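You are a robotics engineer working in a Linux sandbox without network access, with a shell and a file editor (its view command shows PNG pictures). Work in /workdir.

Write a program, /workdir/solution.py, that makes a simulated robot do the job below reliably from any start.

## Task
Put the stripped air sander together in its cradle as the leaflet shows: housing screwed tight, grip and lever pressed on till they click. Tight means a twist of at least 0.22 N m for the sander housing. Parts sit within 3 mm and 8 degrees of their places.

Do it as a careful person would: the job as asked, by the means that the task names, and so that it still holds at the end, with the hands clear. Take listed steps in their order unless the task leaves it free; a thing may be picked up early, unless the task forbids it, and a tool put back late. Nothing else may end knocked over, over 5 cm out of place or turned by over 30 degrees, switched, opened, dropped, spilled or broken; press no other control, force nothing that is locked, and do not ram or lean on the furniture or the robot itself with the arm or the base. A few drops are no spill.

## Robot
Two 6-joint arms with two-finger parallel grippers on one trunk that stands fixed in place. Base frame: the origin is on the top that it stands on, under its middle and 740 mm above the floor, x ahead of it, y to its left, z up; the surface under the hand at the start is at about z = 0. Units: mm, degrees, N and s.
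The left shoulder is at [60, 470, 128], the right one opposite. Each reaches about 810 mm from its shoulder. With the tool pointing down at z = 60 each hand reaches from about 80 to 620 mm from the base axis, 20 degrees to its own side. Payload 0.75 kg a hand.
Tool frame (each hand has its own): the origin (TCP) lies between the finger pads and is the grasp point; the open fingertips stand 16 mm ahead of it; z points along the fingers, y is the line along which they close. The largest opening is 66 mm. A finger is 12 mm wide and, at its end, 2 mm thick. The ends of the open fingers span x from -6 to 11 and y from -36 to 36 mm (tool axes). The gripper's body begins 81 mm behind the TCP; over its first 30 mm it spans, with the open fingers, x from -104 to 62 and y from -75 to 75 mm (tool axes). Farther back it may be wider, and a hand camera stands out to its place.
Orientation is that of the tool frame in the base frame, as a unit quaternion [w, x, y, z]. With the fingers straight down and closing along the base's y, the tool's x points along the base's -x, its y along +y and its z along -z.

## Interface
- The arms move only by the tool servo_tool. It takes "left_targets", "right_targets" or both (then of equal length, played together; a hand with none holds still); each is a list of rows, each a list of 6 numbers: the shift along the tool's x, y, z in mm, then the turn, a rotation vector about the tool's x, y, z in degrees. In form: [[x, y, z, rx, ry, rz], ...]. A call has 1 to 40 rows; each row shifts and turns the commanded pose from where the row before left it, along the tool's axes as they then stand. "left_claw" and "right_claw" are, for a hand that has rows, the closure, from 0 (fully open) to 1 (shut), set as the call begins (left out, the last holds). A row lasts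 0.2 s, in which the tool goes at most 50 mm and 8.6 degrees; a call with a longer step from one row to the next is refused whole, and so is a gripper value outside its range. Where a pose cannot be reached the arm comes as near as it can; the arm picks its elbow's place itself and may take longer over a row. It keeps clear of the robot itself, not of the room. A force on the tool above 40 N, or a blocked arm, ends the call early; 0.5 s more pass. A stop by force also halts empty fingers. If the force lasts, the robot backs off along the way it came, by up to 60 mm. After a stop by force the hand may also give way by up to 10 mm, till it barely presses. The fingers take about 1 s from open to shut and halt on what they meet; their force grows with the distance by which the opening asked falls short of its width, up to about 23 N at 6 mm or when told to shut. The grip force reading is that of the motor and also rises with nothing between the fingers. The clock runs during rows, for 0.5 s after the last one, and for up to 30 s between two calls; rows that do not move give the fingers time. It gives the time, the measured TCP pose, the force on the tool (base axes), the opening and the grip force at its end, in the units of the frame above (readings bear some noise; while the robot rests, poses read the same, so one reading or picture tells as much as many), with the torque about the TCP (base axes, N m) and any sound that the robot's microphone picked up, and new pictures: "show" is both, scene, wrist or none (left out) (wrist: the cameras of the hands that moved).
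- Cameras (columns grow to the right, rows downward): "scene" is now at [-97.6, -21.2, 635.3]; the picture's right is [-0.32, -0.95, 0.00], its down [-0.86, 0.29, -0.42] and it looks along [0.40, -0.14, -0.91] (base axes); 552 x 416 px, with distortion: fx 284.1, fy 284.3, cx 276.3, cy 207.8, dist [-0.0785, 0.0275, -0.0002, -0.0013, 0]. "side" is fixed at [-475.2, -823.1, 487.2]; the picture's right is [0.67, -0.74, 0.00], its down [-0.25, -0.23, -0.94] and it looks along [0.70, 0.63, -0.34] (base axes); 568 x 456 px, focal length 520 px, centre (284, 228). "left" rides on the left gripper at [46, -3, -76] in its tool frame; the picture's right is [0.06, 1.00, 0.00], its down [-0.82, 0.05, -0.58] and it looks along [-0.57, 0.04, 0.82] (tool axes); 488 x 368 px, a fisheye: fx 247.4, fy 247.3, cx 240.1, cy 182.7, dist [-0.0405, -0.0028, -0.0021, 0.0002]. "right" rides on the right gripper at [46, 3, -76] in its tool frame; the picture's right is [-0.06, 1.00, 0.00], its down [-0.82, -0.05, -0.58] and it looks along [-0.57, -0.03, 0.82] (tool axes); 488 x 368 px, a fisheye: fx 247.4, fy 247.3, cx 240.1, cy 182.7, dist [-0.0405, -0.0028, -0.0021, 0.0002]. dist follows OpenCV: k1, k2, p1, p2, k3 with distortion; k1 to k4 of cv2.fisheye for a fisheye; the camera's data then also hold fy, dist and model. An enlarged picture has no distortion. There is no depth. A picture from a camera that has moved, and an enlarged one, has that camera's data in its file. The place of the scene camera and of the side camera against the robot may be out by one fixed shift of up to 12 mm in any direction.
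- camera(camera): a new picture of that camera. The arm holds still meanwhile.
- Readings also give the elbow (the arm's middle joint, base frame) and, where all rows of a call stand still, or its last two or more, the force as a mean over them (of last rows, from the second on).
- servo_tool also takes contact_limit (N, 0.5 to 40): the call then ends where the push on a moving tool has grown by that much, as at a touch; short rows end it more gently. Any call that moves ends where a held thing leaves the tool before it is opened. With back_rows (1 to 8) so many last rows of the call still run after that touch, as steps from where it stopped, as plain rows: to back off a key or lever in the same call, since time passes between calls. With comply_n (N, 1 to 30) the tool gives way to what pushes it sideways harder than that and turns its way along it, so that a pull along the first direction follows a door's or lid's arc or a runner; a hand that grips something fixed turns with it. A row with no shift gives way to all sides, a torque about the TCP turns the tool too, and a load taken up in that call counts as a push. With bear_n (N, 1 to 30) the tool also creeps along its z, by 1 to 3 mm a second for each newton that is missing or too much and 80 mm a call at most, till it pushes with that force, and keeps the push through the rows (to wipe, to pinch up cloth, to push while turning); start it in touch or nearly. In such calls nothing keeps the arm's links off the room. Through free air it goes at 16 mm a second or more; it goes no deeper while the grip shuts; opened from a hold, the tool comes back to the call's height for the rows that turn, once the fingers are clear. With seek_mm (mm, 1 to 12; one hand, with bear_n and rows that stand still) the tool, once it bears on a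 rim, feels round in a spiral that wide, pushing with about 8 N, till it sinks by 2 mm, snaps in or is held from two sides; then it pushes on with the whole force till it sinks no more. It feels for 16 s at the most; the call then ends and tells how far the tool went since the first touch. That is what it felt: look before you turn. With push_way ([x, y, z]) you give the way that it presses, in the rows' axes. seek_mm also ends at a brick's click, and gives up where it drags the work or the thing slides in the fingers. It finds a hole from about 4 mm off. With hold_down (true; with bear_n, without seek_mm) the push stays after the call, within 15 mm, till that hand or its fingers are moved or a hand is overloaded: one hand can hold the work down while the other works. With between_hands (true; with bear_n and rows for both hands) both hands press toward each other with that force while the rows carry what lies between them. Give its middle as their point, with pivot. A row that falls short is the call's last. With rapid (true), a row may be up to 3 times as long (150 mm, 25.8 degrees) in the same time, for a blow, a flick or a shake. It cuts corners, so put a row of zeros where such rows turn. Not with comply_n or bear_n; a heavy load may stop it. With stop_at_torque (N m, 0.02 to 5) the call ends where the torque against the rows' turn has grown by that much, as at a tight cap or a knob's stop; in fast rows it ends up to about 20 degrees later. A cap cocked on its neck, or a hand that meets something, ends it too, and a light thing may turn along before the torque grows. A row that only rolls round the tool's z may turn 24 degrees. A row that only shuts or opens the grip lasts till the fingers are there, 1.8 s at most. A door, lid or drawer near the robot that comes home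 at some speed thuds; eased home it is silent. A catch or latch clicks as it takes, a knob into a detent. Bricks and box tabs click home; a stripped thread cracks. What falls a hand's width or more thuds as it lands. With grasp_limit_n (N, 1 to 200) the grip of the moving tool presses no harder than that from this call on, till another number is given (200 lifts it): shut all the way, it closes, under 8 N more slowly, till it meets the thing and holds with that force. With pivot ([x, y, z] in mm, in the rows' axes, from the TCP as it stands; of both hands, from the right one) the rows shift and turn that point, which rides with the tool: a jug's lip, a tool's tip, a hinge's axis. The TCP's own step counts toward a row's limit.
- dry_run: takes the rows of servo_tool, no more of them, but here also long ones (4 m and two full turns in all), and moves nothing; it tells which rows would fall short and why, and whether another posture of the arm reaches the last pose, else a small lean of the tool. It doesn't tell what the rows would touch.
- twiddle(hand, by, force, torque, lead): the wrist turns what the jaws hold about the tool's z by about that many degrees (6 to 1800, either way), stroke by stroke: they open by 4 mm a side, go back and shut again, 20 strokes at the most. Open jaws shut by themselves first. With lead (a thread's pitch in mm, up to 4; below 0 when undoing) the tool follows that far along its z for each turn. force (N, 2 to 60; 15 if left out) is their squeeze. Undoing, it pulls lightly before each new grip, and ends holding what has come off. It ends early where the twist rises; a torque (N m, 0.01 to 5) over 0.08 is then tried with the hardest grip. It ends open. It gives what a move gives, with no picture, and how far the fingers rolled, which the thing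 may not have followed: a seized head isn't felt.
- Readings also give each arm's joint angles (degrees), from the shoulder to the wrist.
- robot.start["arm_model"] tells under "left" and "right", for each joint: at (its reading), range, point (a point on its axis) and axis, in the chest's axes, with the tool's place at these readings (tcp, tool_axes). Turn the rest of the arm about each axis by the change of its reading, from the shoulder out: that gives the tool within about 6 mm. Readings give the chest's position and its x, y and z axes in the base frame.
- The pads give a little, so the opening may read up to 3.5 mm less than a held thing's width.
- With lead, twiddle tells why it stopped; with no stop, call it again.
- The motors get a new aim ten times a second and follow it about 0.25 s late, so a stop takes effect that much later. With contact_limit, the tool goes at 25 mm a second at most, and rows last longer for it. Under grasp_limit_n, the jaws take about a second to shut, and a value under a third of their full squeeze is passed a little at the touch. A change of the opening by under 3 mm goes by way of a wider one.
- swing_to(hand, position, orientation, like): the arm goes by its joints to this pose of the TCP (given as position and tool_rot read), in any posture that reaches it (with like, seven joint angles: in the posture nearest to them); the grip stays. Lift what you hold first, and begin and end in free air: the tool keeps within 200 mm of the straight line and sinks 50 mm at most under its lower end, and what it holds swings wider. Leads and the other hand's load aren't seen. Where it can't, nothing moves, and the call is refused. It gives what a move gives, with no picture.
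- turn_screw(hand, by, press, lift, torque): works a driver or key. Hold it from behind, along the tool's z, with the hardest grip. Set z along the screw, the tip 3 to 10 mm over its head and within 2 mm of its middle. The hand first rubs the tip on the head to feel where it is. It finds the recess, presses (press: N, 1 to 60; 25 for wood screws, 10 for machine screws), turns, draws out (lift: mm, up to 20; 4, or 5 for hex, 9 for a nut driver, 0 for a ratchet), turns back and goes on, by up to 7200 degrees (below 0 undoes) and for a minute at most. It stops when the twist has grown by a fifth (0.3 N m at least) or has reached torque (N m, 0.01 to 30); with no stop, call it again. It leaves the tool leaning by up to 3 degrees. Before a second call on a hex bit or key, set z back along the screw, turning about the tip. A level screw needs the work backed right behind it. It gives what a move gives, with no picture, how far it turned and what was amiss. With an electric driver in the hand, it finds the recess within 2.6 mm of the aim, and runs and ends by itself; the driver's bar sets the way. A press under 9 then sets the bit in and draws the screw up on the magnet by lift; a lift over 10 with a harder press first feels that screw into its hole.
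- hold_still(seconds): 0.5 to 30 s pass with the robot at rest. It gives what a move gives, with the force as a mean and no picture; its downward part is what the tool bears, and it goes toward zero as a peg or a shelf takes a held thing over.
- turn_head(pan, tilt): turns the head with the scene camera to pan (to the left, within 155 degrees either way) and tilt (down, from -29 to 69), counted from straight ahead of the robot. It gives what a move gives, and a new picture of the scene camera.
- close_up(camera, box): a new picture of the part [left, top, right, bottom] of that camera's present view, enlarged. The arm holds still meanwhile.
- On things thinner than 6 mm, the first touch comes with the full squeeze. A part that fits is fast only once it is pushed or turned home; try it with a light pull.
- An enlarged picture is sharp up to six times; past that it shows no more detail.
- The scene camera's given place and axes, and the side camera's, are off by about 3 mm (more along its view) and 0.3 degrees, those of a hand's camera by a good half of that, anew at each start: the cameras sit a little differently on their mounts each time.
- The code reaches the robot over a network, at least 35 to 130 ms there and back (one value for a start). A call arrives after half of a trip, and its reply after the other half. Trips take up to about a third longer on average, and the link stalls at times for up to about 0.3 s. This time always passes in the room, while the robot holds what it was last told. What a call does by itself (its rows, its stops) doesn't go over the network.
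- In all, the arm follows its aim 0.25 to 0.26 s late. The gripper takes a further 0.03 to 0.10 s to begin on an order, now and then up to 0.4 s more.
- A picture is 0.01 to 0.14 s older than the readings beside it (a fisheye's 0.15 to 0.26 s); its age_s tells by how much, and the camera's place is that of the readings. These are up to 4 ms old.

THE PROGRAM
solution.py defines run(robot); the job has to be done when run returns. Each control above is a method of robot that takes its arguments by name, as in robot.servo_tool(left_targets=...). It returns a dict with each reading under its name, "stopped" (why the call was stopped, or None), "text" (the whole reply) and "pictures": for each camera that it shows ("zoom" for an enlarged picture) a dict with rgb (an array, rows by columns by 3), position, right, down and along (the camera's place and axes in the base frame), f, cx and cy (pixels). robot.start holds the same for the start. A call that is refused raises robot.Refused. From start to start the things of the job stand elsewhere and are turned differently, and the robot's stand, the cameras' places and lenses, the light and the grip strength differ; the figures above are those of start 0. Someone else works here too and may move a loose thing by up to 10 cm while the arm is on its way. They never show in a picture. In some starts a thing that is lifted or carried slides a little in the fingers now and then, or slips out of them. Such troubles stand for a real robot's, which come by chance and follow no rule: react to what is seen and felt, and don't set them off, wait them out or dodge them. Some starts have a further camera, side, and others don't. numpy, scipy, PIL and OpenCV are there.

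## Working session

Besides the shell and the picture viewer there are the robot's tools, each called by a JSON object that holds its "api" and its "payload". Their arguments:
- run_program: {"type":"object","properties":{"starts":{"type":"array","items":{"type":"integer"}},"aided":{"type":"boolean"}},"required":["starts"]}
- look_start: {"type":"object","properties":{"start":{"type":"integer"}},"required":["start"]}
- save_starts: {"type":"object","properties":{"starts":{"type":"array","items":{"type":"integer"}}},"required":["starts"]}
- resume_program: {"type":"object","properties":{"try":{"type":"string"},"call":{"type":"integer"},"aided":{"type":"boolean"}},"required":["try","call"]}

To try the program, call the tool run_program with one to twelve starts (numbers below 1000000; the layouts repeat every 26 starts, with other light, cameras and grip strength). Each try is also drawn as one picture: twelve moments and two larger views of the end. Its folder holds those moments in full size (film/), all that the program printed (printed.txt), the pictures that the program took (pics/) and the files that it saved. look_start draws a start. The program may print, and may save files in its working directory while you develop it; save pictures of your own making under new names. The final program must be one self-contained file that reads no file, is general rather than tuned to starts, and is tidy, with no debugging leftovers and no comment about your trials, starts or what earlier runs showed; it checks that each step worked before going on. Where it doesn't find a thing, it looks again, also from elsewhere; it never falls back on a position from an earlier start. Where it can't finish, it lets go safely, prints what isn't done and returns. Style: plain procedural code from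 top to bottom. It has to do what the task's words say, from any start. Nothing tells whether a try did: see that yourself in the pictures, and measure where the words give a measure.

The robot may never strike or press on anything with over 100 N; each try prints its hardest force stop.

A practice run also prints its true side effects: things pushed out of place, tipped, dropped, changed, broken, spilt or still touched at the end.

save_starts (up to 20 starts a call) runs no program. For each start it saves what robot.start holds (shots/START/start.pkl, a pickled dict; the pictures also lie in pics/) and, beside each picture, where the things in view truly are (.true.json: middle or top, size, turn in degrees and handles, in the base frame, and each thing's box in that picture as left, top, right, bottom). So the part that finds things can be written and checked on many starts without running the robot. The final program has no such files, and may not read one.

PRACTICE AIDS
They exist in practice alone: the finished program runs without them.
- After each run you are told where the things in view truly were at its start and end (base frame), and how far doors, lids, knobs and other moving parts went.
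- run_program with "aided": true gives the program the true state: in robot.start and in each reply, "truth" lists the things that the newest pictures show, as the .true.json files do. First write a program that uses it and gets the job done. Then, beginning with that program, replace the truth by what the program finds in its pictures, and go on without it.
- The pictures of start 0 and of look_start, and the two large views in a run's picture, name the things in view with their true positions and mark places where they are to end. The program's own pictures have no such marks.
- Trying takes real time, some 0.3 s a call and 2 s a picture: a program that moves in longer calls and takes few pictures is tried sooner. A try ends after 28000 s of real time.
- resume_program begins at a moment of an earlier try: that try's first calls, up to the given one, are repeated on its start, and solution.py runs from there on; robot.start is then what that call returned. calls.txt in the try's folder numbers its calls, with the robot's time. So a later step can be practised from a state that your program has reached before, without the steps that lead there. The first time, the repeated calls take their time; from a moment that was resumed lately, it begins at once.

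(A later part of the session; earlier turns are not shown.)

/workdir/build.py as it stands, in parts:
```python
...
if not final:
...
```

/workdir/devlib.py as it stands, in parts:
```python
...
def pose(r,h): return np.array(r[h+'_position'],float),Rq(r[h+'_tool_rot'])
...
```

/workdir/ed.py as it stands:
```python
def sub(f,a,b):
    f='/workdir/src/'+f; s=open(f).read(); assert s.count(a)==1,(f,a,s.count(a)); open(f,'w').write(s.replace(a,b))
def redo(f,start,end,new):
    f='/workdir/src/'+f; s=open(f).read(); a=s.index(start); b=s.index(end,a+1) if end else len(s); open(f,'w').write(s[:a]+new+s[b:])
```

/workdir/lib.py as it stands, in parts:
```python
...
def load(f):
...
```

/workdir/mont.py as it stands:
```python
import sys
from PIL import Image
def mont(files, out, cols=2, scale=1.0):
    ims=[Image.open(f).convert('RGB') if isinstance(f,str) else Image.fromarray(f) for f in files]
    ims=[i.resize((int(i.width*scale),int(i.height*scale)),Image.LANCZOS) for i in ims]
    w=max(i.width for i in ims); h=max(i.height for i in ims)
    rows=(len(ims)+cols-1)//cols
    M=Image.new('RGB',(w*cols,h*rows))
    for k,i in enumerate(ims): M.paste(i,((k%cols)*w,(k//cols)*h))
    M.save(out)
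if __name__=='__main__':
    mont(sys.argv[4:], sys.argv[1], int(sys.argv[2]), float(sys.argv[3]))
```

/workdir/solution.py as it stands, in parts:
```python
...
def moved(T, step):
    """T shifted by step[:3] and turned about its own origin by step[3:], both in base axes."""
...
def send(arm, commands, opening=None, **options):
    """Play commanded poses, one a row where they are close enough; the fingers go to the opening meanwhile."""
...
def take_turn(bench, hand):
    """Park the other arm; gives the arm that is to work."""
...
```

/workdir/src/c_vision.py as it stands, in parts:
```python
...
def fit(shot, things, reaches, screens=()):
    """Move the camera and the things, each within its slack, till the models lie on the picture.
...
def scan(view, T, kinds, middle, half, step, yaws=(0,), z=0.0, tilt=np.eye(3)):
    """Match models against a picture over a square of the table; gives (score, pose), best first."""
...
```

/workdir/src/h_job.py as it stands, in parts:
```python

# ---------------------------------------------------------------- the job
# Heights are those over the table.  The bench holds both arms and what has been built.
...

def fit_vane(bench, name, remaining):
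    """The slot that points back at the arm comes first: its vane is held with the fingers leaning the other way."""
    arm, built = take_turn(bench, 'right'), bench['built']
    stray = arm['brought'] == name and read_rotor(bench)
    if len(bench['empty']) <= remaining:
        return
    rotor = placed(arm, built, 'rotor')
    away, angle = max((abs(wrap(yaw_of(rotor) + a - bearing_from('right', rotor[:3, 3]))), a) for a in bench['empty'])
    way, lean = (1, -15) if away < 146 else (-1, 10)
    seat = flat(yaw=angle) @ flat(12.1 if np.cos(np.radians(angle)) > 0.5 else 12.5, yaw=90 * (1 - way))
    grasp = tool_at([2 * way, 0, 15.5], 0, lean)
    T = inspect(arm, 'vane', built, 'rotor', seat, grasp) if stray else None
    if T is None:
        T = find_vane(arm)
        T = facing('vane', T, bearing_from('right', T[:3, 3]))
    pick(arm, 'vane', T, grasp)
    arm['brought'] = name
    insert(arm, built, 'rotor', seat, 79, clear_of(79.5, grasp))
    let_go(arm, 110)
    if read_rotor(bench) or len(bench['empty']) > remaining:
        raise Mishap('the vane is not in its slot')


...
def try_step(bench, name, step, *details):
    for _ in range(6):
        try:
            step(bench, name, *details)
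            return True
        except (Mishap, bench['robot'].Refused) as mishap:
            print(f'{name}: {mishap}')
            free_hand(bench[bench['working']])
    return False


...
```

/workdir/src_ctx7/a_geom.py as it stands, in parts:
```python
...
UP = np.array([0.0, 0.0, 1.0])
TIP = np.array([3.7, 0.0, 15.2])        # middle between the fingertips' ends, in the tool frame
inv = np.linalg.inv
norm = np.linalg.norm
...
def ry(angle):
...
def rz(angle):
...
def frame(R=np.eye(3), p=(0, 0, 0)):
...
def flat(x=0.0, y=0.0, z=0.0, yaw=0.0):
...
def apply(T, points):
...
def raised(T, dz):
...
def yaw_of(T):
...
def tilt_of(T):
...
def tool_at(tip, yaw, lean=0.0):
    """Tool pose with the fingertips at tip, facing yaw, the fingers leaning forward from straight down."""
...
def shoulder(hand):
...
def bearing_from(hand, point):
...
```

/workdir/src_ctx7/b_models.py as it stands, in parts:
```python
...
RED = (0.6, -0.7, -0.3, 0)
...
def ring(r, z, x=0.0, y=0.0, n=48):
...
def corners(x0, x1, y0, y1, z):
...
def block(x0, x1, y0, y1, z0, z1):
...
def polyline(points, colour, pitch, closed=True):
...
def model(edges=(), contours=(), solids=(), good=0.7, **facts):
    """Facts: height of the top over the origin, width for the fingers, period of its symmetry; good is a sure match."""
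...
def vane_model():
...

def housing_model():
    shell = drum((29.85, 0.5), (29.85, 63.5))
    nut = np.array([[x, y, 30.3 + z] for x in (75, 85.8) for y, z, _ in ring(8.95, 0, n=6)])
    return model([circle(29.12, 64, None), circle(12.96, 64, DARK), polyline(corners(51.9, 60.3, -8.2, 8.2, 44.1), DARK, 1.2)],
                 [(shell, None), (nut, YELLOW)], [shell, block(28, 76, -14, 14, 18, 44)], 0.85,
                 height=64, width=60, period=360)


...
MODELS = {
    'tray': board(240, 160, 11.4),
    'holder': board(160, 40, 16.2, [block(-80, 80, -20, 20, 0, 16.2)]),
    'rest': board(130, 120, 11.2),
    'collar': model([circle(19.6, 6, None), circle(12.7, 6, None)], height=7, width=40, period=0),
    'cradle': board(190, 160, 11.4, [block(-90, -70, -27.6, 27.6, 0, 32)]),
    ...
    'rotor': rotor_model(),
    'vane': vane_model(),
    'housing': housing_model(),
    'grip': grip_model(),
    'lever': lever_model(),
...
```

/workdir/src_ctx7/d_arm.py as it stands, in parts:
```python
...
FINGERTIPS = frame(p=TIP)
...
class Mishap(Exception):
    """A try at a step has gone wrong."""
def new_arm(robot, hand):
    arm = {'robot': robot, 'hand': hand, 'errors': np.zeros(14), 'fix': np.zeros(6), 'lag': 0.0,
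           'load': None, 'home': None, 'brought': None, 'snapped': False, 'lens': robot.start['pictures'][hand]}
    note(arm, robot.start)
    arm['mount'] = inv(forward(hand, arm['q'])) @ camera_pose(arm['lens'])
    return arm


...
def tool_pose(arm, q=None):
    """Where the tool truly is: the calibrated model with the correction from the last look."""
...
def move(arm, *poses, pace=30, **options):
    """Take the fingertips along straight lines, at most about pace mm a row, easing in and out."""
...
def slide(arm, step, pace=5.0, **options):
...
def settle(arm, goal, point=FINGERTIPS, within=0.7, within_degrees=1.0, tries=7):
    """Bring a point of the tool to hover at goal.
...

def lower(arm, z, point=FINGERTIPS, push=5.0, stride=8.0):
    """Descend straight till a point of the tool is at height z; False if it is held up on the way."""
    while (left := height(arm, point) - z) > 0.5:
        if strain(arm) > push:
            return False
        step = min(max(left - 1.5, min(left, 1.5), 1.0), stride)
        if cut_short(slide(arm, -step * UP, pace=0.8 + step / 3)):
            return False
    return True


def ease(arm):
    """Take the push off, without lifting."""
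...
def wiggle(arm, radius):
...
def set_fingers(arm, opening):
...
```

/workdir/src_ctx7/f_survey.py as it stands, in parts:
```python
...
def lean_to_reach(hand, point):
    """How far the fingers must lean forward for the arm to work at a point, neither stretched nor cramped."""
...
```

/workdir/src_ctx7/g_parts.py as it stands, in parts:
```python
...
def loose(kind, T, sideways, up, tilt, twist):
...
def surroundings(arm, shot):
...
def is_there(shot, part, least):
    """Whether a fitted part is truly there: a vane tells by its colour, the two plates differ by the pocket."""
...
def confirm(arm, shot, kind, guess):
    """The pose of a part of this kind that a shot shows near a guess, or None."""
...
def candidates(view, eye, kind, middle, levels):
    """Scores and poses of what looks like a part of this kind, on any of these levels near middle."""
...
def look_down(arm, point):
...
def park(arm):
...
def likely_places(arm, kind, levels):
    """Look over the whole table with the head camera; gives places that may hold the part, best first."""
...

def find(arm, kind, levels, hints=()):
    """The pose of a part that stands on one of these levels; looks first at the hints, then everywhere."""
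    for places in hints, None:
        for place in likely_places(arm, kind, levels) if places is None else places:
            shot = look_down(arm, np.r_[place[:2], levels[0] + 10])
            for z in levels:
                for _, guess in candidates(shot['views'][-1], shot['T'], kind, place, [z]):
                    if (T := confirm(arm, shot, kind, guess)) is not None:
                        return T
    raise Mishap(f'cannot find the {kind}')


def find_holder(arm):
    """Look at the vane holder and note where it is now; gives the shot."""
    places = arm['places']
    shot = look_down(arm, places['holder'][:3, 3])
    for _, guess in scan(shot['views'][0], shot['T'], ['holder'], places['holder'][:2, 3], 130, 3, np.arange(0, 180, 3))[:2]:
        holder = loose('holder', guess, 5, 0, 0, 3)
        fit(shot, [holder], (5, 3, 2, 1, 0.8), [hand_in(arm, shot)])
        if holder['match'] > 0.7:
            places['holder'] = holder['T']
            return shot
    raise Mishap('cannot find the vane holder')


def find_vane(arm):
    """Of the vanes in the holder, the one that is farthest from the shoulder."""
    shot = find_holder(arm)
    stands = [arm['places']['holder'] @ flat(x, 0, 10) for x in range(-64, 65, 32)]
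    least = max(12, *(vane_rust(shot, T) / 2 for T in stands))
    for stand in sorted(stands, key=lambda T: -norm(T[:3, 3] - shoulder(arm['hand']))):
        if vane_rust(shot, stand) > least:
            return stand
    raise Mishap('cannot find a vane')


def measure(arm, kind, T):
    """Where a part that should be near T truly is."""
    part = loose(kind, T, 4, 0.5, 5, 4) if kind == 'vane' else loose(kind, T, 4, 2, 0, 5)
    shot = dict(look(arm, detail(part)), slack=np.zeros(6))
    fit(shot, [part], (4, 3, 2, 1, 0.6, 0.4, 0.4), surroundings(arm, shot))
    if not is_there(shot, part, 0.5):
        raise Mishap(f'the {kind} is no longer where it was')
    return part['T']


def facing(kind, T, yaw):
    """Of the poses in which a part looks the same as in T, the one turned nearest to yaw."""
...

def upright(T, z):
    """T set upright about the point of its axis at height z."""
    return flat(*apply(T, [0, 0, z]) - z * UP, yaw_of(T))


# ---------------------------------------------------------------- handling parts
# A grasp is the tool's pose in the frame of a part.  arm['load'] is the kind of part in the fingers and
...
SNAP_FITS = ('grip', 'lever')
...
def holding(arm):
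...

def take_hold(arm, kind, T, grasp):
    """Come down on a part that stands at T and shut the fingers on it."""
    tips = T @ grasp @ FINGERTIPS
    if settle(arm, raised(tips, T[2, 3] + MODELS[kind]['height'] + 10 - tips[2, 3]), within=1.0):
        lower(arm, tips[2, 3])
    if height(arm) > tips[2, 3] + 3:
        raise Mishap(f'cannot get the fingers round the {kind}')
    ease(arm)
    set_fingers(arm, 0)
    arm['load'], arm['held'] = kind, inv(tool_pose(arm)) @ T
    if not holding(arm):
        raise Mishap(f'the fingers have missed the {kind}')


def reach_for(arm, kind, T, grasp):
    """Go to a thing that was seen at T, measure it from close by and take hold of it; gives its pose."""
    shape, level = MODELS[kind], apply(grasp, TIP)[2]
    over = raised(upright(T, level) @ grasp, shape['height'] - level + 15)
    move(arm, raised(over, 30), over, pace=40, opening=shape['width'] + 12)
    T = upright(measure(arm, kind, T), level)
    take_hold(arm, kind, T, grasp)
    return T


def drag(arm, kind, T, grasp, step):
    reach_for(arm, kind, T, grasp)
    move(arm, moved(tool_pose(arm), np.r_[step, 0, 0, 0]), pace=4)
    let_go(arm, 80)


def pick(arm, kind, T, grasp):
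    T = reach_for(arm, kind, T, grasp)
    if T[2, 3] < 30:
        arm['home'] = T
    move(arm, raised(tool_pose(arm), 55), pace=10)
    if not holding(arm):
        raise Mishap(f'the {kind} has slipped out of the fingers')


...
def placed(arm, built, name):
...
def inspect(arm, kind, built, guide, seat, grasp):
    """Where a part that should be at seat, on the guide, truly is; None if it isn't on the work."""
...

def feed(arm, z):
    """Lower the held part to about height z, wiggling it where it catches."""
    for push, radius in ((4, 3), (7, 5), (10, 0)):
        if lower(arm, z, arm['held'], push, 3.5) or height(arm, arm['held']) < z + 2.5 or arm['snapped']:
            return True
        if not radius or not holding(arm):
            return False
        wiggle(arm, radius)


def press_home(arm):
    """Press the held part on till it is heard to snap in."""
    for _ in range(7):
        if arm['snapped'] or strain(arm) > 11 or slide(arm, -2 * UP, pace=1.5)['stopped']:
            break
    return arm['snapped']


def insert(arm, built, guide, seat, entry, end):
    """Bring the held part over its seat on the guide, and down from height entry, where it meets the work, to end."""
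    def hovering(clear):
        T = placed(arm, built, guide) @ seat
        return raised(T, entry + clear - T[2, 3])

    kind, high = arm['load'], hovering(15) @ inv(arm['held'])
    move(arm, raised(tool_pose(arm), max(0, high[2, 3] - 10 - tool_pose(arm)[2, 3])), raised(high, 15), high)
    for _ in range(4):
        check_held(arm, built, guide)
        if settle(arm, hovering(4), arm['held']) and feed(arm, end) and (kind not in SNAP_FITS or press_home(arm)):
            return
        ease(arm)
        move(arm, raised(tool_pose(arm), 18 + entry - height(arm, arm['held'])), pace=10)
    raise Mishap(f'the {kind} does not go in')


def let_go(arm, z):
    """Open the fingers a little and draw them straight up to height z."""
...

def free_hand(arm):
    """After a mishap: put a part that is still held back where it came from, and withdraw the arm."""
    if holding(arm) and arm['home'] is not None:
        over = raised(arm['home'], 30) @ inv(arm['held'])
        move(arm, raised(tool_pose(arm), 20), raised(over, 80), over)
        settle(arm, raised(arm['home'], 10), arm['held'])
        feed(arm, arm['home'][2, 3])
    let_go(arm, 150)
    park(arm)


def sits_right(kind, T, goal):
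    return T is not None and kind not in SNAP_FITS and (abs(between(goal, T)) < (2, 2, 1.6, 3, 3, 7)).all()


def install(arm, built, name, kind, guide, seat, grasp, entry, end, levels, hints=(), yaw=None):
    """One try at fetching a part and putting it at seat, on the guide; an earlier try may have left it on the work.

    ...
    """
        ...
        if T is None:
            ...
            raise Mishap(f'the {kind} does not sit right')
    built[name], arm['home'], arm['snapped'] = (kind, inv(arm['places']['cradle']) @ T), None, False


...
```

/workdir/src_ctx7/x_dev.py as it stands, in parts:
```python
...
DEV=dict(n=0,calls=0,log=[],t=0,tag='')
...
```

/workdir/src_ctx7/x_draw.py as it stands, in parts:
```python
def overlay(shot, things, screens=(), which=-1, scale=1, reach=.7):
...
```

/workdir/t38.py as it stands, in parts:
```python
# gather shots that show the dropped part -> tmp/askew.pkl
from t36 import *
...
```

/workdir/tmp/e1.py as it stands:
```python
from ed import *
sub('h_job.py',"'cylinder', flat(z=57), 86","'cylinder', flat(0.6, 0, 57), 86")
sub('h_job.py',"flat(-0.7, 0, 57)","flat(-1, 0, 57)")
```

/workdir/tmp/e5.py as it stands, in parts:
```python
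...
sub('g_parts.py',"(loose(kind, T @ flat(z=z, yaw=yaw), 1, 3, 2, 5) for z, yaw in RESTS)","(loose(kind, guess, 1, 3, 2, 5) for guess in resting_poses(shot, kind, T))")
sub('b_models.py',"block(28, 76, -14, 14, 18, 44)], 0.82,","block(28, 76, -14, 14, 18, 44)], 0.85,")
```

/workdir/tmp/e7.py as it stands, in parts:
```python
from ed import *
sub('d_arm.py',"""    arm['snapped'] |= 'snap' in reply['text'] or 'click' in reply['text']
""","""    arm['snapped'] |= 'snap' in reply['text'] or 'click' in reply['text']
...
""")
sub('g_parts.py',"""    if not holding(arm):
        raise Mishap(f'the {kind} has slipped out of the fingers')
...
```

View /workdir/tmp/a.png

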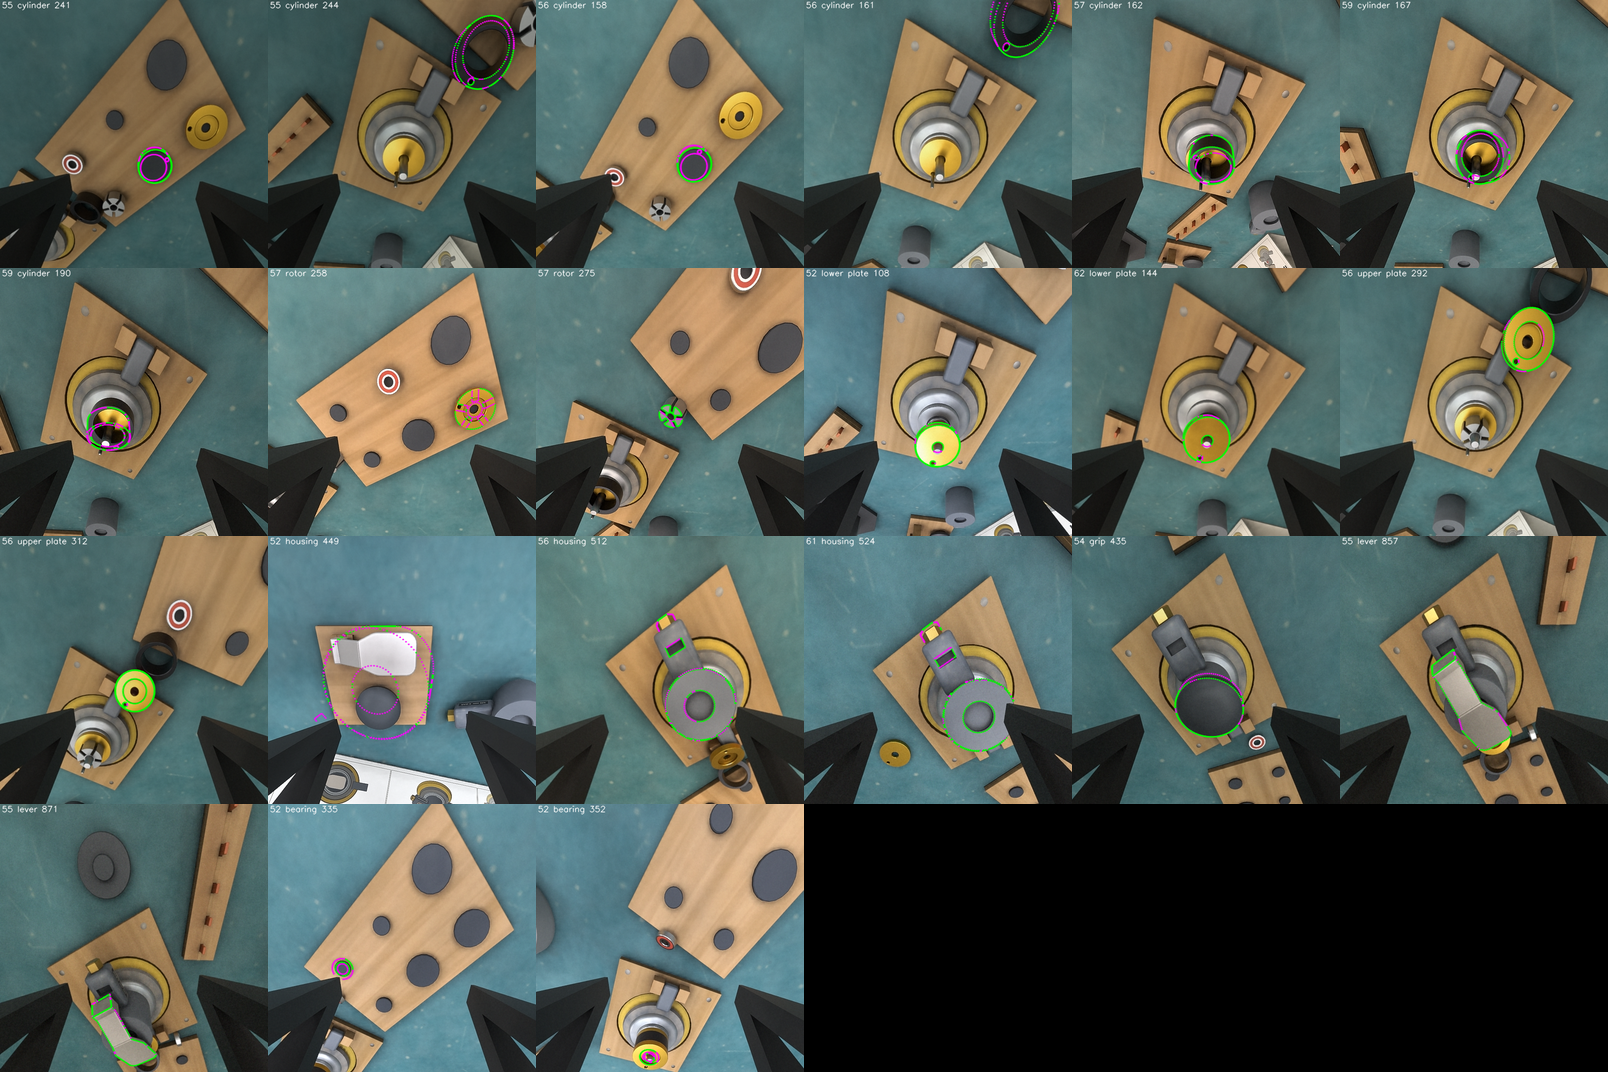

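```bash
cd /workdir && cat > t39.py <<'E'
from lib import *
D=pickle.load(open('tmp/askew.pkl','rb'))
def askew(shot,kind,place,screens):
    period=MODELS[kind]['period']; view=shot['views'][-1]
    spins=np.arange(6)*period/6 if period else [0]; out=[]
    for tilt,z in itertools.product((0,13,25),range(0,110,14)):
        found=[f for spin in spins for f in scan(view,shot['T'],[kind],place,60,2.5,np.arange(0,360,20),z,ry(tilt)@rz(spin))[:1]]
        for sc,T in sorted(found,key=lambda f:-f[0])[:2]:
            part=loose(kind,T,5,8,6,20)
            fit(shot,[part],(3,2,2,1.5,1),screens)
            if period:
                for _,t in scan(view,inv(part['T'])@shot['T'],[kind],(0,0),1,1,np.arange(0,period,4))[:1]: part['T']=part['T']@t
            fit(shot,[part],(2,1.5,1,.7),screens)
            out.append((sc,part,(tilt,z)))
    return out
ims=[]; rng=np.random.default_rng(0)
for s,k,kind,t,got,head in D:
    if len(sys.argv)>1 and kind not in sys.argv: continue
    c=np.array(t['centre']); h=MODELS[kind]['height']; G=[]
    for n,how,shot,screens in got:
        v,T=shot['views'][-1],shot['T']; hh,ww=v['rgb'].shape[:2]; ray=T[:3,:3]@[(ww/2-v['cx'])/v['f'],(hh/2-v['cy'])/v['f'],1]; mid=T[:3,3]+ray*(25-T[2,3])/ray[2]
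        if T[2,3]>248 and norm(mid[:2]-c[:2])<110: G.append((norm(mid[:2]-c[:2]),n,shot,[dict(x,model=x.get('model') or MODELS[x['kind']]) for x in screens]))
    for o,n,shot,screens in sorted(G,key=lambda g:g[:2])[:2]:
        t0=time.time(); out=askew(shot,kind,c+rng.uniform(-20,20,3),screens); off={'housing':[28,0,32],'lever':[0,0,24]}.get(kind,[0,0,h/2])
        r=sorted([(p['match'],i,sc,norm(apply(p['T'],off)-c),tilt_of(p['T']),p['seen']) for i,(sc,p,_) in enumerate(out)],reverse=True)
        print(s,k,kind,t['tilt'],n,f'off{o:.0f} {time.time()-t0:.0f}s',' | '.join(f'm{a:.2f}/{n_} {out[i][2]} s{sc:.2f} d{d:.0f} t{tl:.0f}' for a,i,sc,d,tl,n_ in r[:3]),flush=True)
        im=overlay(shot,[out[r[0][1]][1]],screens); cv2.putText(im,f'{s} {kind} {n}',(3,14),0,.5,(255,255,255),1,cv2.LINE_AA); ims.append(im)
mont(ims,'tmp/a.png',4,.7)
E
time python3 t39.py
```

```text
55 3 cylinder 18 267 off19 24s m0.50/333 (13, 28) s0.54 d12 t9 | m0.49/333 (25, 42) s0.52 d13 t24 | m0.46/333 (0, 0) s0.48 d23 t3
55 3 cylinder 18 244 off107 24s m0.72/333 (13, 14) s0.46 d3 t17 | m0.71/333 (13, 0) s0.44 d3 t17 | m0.60/327 (0, 42) s0.51 d12 t6
57 3 cylinder 0 162 off18 24s m0.72/333 (0, 56) s0.67 d11 t1 | m0.72/333 (0, 56) s0.67 d11 t1 | m0.71/333 (0, 42) s0.66 d11 t1
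59 3 cylinder 0 167 off11 23s m0.80/333 (0, 42) s0.56 d3 t1 | m0.80/333 (0, 42) s0.56 d3 t1 | m0.62/333 (13, 70) s0.67 d9 t21
59 3 cylinder 0 190 off22 23s m0.79/333 (0, 42) s0.59 d4 t0 | m0.79/333 (0, 42) s0.59 d4 t0 | m0.79/333 (13, 56) s0.59 d4 t0
57 4 rotor 26 275 off21 13s m0.80/158 (25, 14) s0.46 d10 t27 | m0.80/158 (25, 0) s0.49 d10 t26 | m0.80/158 (13, 14) s0.47 d10 t26
52 2 lower plate 164 108 off21 21s m0.94/261 (25, 84) s0.69 d4 t18 | m0.93/261 (25, 70) s0.76 d4 t17 | m0.93/261 (0, 98) s0.71 d4 t17
62 2 lower plate 163 144 off14 21s m0.87/261 (13, 56) s0.54 d4 t17 | m0.87/261 (25, 56) s0.50 d4 t17 | m0.86/261 (25, 56) s0.48 d5 t18
56 11 upper plate 21 312 off23 18s m0.99/296 (25, 28) s0.58 d5 t18 | m0.99/296 (13, 56) s0.52 d5 t15 | m0.99/296 (13, 42) s0.58 d5 t18
56 11 upper plate 21 292 off86 18s m0.90/292 (25, 42) s0.57 d6 t19 | m0.90/292 (13, 42) s0.61 d6 t19 | m0.90/292 (0, 42) s0.55 d6 t18
56 13 housing 22 512 off11 45s m0.63/356 (25, 56) s0.66 d10 t22 | m0.63/356 (25, 42) s0.64 d10 t22 | m0.62/356 (25, 42) s0.65 d11 t22
61 13 housing 20 524 off16 44s m0.80/338 (13, 42) s0.48 d8 t20 | m0.79/338 (25, 56) s0.53 d8 t20 | m0.77/338 (13, 42) s0.51 d7 t20
54 15 grip 12 435 off18 2s m0.73/230 (25, 98) s0.62 d7 t46 | m0.66/230 (13, 98) s0.67 d8 t8 | m0.65/230 (0, 98) s0.68 d8 t8
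55 17 lever 19 857 off15 34s m0.85/197 (13, 70) s0.66 d0 t17 | m0.72/197 (25, 56) s0.55 d47 t34 | m0.68/197 (25, 84) s0.56 d41 t28
55 17 lever 19 871 off88 34s m0.86/197 (13, 70) s0.60 d2 t18 | m0.69/197 (13, 0) s0.58 d79 t19 | m0.68/197 (0, 84) s0.51 d39 t1
52 12 bearing 49 352 off7 2s m0.42/101 (13, 28) s0.29 d27 t12 | m0.39/101 (25, 14) s0.32 d9 t30 | m0.36/101 (25, 0) s0.34 d14 t28
real	6m9.743s
user	6m8.565s
sys	0m0.467s
```

```bash
cd /workdir && python3 - <<'E'
import json,glob,numpy as np
for s in range(13):
    T={}
    for f in glob.glob(f'shots/{s}/pics/*.true.json'):
        d=json.load(open(f)); d=d if isinstance(d,list) else d.get('things',d)
        for t in d: T[t['name']]=t
    h,l=T.get('sander housing'),T.get('leaflet')
    if s==0: print({k:v for k,v in l.items() if k!='box'})
    key='centre' if 'centre' in h else 'middle'
    a=np.radians(h['yaw']); ax=np.array(h[key][:2])-28*np.array([np.cos(a),np.sin(a)])
    if l:
        b=np.radians(l['yaw']); R=np.array([[np.cos(b),np.sin(b)],[-np.sin(b),np.cos(b)]]); loc=R@(ax-l[key][:2])
        print(s,'housing',ax.round(),'leaflet',l[key],l['size'],l['yaw'],'local',loc.round(),'bearing',np.degrees(np.arctan2(ax[1]+470,ax[0]-60)).round(),np.hypot(ax[1]+470,ax[0]-60).round(),'lever',T['paddle lever'][key],'grip',T['palm grip'][key])
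E
```

```text
{'name': 'leaflet', 'centre': [550.0, -410.0, 133.0], 'size': [420.0, 193.0, 265.0], 'yaw': -100.0, 'tilt': 0, 'foot_top_z': [0.0, 265.0]}
0 housing [ 326. -283.] leaflet [550.0, -410.0, 133.0] [420.0, 193.0, 265.0] -100.0 local [ -86. -243.] bearing 35.0 325.0 lever [272.0, -464.0, 36.0] grip [340.0, -458.0, 24.0]
1 housing [ 344. -298.] leaflet [593.0, -390.0, 133.0] [420.0, 193.0, 265.0] -104.0 local [ -29. -264.] bearing 31.0 332.0 lever [236.0, -484.0, 36.0] grip [304.0, -483.0, 24.0]
2 housing [ 407. -223.] leaflet [583.0, -495.0, 133.0] [420.0, 193.0, 265.0] -83.0 local [-291. -141.] bearing 35.0 426.0 lever [338.0, -461.0, 36.0] grip [404.0, -448.0, 24.0]
4 housing [ 310. -252.] leaflet [513.0, -427.0, 133.0] [420.0, 193.0, 265.0] -98.0 local [-145. -225.] bearing 41.0 332.0 lever [224.0, -443.0, 36.0] grip [280.0, -482.0, 24.0]
5 housing [ 354. -172.] leaflet [528.0, -495.0, 133.0] [420.0, 193.0, 265.0] -89.0 local [-326. -169.] bearing 45.0 418.0 lever [228.0, -459.0, 36.0] grip [296.0, -464.0, 24.0]
8 housing [ 358. -206.] leaflet [546.0, -435.0, 133.0] [420.0, 193.0, 265.0] -88.0 local [-235. -180.] bearing 42.0 398.0 lever [275.0, -506.0, 36.0] grip [341.0, -493.0, 24.0]
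```

```bash
cd /workdir && cat > tmp/e3.py <<'E'
from ed import *
# models
sub('b_models.py','''def housing_model():''','''def lying_vane_model():
    shape = block(-10.4, 10.4, -4.15, 4.15, 0.2, 3.0)
    return model([polyline(corners(-10.4, 10.4, -4.15, 4.15, 3), RED, 0.9)], [(shape, RED)], [shape], 0.6,
                 height=3.2, width=8.5, period=180)


def housing_model():''')
sub('b_models.py',"""    'vane': vane_model(),
""","""    'vane': vane_model(),
    'lying vane': lying_vane_model(),
""")
# arm
sub('d_arm.py',"""'load': None, 'home': None, 'brought': None, 'snapped': False, 'lens': robot.start['pictures'][hand]}""",
"""'load': None, 'home': None, 'brought': None, 'snapped': False, 'trouble spots': [],
           'lens': robot.start['pictures'][hand]}""")
sub('d_arm.py',"def lower(arm, z, point=FINGERTIPS, push=5.0, stride=8.0):","def lower(arm, z, point=FINGERTIPS, push=5.0, stride=8.0, axis=UP):")
sub('d_arm.py',"slide(arm, -step * UP, pace=0.8","slide(arm, -step * axis, pace=0.8")
# finding
redo('g_parts.py','def find(arm','def find_holder','''def askew_fits(arm, kind, place):
    """Fits of a part at any height near a place, level or tilted."""
    shot = look_down(arm, np.r_[place[:2], 35])
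    view, screens, period = shot['views'][-1], surroundings(arm, shot), MODELS[kind]['period']
    for tilt, z in itertools.product((0, 13, 25), range(0, 110, 14)):
        found = [pair for spin in np.unique(np.arange(6) * period / 6)
                 for pair in scan(view, shot['T'], [kind], place, 60, 2.5, np.arange(0, 360, 20), z, ry(tilt) @ rz(spin))[:1]]
        for _, guess in sorted(found, key=lambda pair: -pair[0])[:2]:
            part = loose(kind, guess, 5, 8, 6, 20)
            fit(shot, [part], (3, 2, 2, 1.5, 1), screens)
            for _, spun in scan(view, inv(part['T']) @ shot['T'], [kind], (0, 0), 1, 1, np.arange(0, period or 1, 4))[:1]:
                part['T'] = part['T'] @ spun
            fit(shot, [part], (2, 1.5, 1, 0.7), screens)
            if tilt_of(part['T']) < 32 and -8 < part['T'][2, 3] < 125 and is_there(shot, part, 0.58):
                yield part


def find(arm, kind, levels, hints=()):
    """The pose of a part that stands on one of these levels; looks first at the hints, then everywhere.

    Failing that, the part may have come to rest askew near a spot where something went wrong.
    """
    for places in hints, None:
        for place in likely_places(arm, kind, levels) if places is None else places:
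            shot = look_down(arm, np.r_[place[:2], levels[0] + 10])
            for z in levels:
                for _, guess in candidates(shot['views'][-1], shot['T'], kind, place, [z]):
                    if (T := confirm(arm, shot, kind, guess)) is not None:
                        return T
    fits = [part for spot in arm['trouble spots'] for place in spot + ring(35, 0, n=3) for part in askew_fits(arm, kind, place)]
    if not fits:
        raise Mishap(f'cannot find the {kind}')
    return max(fits, key=lambda part: part['match'])['T']


''')
sub('g_parts.py','''    """Of the vanes in the holder, the one that is farthest from the shoulder."""''','''    """Of the vanes in the holder, the one that is farthest from the shoulder; None if it is empty."""''')
sub('g_parts.py',"""            return stand
    raise Mishap('cannot find a vane')
""","""            return stand
    return None
""")
sub('g_parts.py',"else loose(kind, T, 4, 2, 0, 5)","else loose(kind, T, 4, 3, 5 * (tilt_of(T) > 1), 5)")
redo('g_parts.py','def upright(','# ------','''def upright(T, z):
    """T set upright about the point of its axis at height z."""
    return flat(*apply(T, [0, 0, z]) - z * UP, yaw_of(T))


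''')
redo('g_parts.py','def take_hold','def drag','''def take_hold(arm, kind, T, grasp):
    """Come down on a part that is at T, along its axis, and shut the fingers on it."""
    tips = grasp @ FINGERTIPS
    if settle(arm, T @ raised(tips, MODELS[kind]['height'] + 10 - tips[2, 3]), within=1.0):
        lower(arm, (T @ tips)[2, 3], axis=T[:3, 2])
    if height(arm) > (T @ tips)[2, 3] + 3:
        raise Mishap(f'cannot get the fingers round the {kind}')
    ease(arm)
    set_fingers(arm, 0)
    arm['load'], arm['held'] = kind, inv(tool_pose(arm)) @ T
    if not holding(arm):
        raise Mishap(f'the fingers have missed the {kind}')


def reach_for(arm, kind, T, grasp):
    """Go to a thing that was seen at T, measure it from close by and take hold of it; gives its pose.

    The hand follows the tilt of a thing that lies askew; a vane or the grip rights itself in the fingers.
    """
    def to_take(pose):
        return upright(pose, level) if tilt_of(pose) < 6 or kind in ('vane', 'grip') else pose

    shape, level = MODELS[kind], apply(grasp, TIP)[2]
    over = to_take(T) @ raised(grasp, shape['height'] - level + 15)
    move(arm, raised(over, 30), over, pace=40, opening=shape['width'] + 12)
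    T = to_take(measure(arm, kind, T))
    take_hold(arm, kind, T, grasp)
    return T


''')
sub('g_parts.py',"""    if T[2, 3] < 30:
        arm['home'] = T
""","""    if arm['home'] is None:
        arm['home'] = upright(T, 0)
""")
sub('g_parts.py','''        if settle(arm, hovering(4), arm['held']) and feed(arm, end) and (kind not in SNAP_FITS or press_home(arm)):
            return
''','''        if settle(arm, hovering(4), arm['held']) and feed(arm, end) and (kind not in SNAP_FITS or press_home(arm)):
            return
''')
redo('g_parts.py','def feed','def press_home','''def feed(arm, z):
    """Lower the held part to about height z, wiggling it where it catches; if it then sinks too far, it is drawn back."""
    for push, radius in ((4, 3), (7, 5), (10, 0)):
        if lower(arm, z, arm['held'], push, 3.5) or height(arm, arm['held']) < z + 2.5 or arm['snapped']:
            return True
        if not radius or not holding(arm):
            return False
        wiggle(arm, radius)
        if (sunk := z - height(arm, arm['held'])) > 1 and not arm['snapped']:
            move(arm, raised(tool_pose(arm), sunk + 2), pace=4)


''')
redo('g_parts.py','def free_hand','def sits_right','''def put_down(arm, T):
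    """Set the held part down at T, by the arm's model alone, and draw the hand up."""
    over = raised(T, 30) @ inv(arm['held'])
    move(arm, raised(tool_pose(arm), 20), raised(over, 80), over)
    settle(arm, raised(T, 10), arm['held'])
    lower(arm, T[2, 3] - 0.5, arm['held'], 3, 3.5)
    let_go(arm, T[2, 3] + 60)


def free_hand(arm):
    """After a mishap: note the spot, put a part that is still held back where it came from, and withdraw the arm."""
    spot = tool_pose(arm)[:3, 3]
    if height(arm) < 185 and all(norm((spot - other)[:2]) > 40 for other in arm['trouble spots']):
        arm['trouble spots'].append(spot)
    if holding(arm) and arm['home'] is not None:
        put_down(arm, arm['home'])
    let_go(arm, 150)
    park(arm)


''')
sub('g_parts.py',"""    built[name], arm['home'], arm['snapped'] = (kind, inv(arm['places']['cradle']) @ T), None, False""","""    built[name] = (kind, inv(arm['places']['cradle']) @ T)""")
# job
sub('h_job.py','def fit_vane(','''def stand_vane(arm):
    """Stand a fallen vane up on top of the housing; gives its pose.

    It is laid there, taken again with the fingers leaning forward, and put down with them leaning back.
    """
    stage = flat(*find(arm, 'housing', (0,))[:3, 3] + [-21, 0, 64], -90)
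    T = find(arm, 'lying vane', (16.2, 11.4, 0, 79), arm['trouble spots'][::-1])
    ahead = bearing_from('right', T[:3, 3])
    T = facing('lying vane', T, ahead)
    pick(arm, 'lying vane', T, tool_at([0, 0, 0], 0, lean_to_reach('right', T[:3, 3]) * np.cos(np.radians(yaw_of(T) - ahead))))
    put_down(arm, stage)
    pick(arm, 'lying vane', stage, tool_at([-2, 0, 2.3], 0, 45))
    put_down(arm, stage @ frame(ry(90), (-1.6, 0, 10.5)))
    return stage @ flat(yaw=90)


def fit_vane(''')
sub('h_job.py','''    T = inspect(arm, 'vane', built, 'rotor', seat, grasp) if stray else None
    if T is None:
        T = find_vane(arm)
        T = facing('vane', T, bearing_from('right', T[:3, 3]))
    pick(arm, 'vane', T, grasp)
''','''    T = inspect(arm, 'vane', built, 'rotor', seat, grasp) if stray else find_vane(arm)
    if T is None:
        T = stand_vane(arm)
    elif not stray:
        T = facing('vane', T, bearing_from('right', T[:3, 3]))
    pick(arm, 'vane', T, grasp)
''')
sub('h_job.py','''            step(bench, name, *details)
            return True
''','''            step(bench, name, *details)
            bench[bench['working']].update(home=None, snapped=False)
            return True
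''')
E
PYTHONPATH=. python3 tmp/e3.py && python3 build.py && grep -n "lower(" src/*.py
```

```text
1516 lines
src/d_arm.py:172:def lower(arm, z, point=FINGERTIPS, push=5.0, stride=8.0, axis=UP):
src/g_parts.py:178:        lower(arm, (T @ tips)[2, 3], axis=T[:3, 2])
src/g_parts.py:300:        if lower(arm, z, arm['held'], push, 3.5) or height(arm, arm['held']) < z + 2.5 or arm['snapped']:
src/g_parts.py:348:    lower(arm, T[2, 3] - 0.5, arm['held'], 3, 3.5)
src/t_pin.py:3:    lower(arm, 89, arm['held'])
src/x_dev.py:26:def lower(arm,z,point=FINGERTIPS,*a,**k):
src/x_dev.py:27:    g=DEV.get('goal',tool_pose(arm)@point); g=raised(g,z-g[2,3]); DEV['watch']=(arm,g,point,[]); ok=_lower(arm,z,point,*a,**k); W=DEV.pop('watch')[3]
```

```bash
cd /workdir && cat > tmp/e4.py <<'E'
from ed import *
sub('g_parts.py',"    lower(arm, T[2, 3] - 0.5, arm['held'], 3, 3.5)\n","    feed(arm, T[2, 3] - 1)\n")
E
PYTHONPATH=. python3 tmp/e4.py
cat > src/t_vane.py <<'E'

import random
def vane_truth(arm,label):
    arm['robot'].camera(camera='right'); p=apply(tool_pose(arm),TIP)
    v=[t for t in DEV.get('truth',[]) if t['name']=='rotor vane']; t=min(v,key=lambda t:norm(np.array(t['centre'])-p)) if v else None
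    print('TRUTH',label,t and (t['centre'],t['tilt'],t['yaw']),'believed',arm['load'] and (apply(tool_pose(arm)@arm['held'],MODELS[arm['load']]['middle']),round(tilt_of(tool_pose(arm)@arm['held']),1)),'q',arm['q'].round())
_let_go0=let_go
def let_go(arm,z):
    l=arm['load']
    if l: vane_truth(arm,'before release')
    _let_go0(arm,z)
    if l: vane_truth(arm,'after release')
def drop_vane(bench,name,n):
    arm=take_turn(bench,'right'); R=random.Random(n+int(arm['places']['holder'][0,3]*100))
    T=find_vane(arm); T=facing('vane',T,bearing_from('right',T[:3,3])); pick(arm,'vane',T,tool_at([2,0,15.5],0,-15))
    f=R.choice([0,.15,.3,.45,.6]); goal=placed(arm,bench['built'],'foot')[:3,3]; d=(goal-T[:3,3])*f; d[2]=40*f
    move(arm,moved(tool_pose(arm),np.r_[d,0,0,0])@flat(yaw=R.uniform(-40,40))); arm['load']=None; send(arm,[raised(arm['told'],4*k) for k in (1,2,3)],20)
    free_hand(arm); arm['robot'].camera(camera='scene'); print('DROPPED',[(t['centre'],t['tilt'],t['yaw']) for t in DEV['truth'] if t['name']=='rotor vane' and t['tilt']>10])
def save_vane(bench,name):
    arm=take_turn(bench,'right'); T=stand_vane(arm); pick(arm,'vane',T,tool_at([2,0,15.5],0,-15)); vane_truth(arm,'final'); print('SAVED')
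    move(arm,tool_at([250,-620,40],0)); set_fingers(arm,20); arm['load']=None; move(arm,tool_at([250,-620,200],0)); arm['trouble spots']=[]
STEPS=[STEPS[0],STEPS[5],('drop a',drop_vane,1),('save a',save_vane),('drop b',drop_vane,2),('save b',save_vane)]
E
python3 build.py src/t_vane.py; grep -n "range(6)" solution.py
```

```text
1538 lines
910:        found = [pair for spin in np.unique(np.arange(6) * period / 6)
1410:    for _ in range(6):
```

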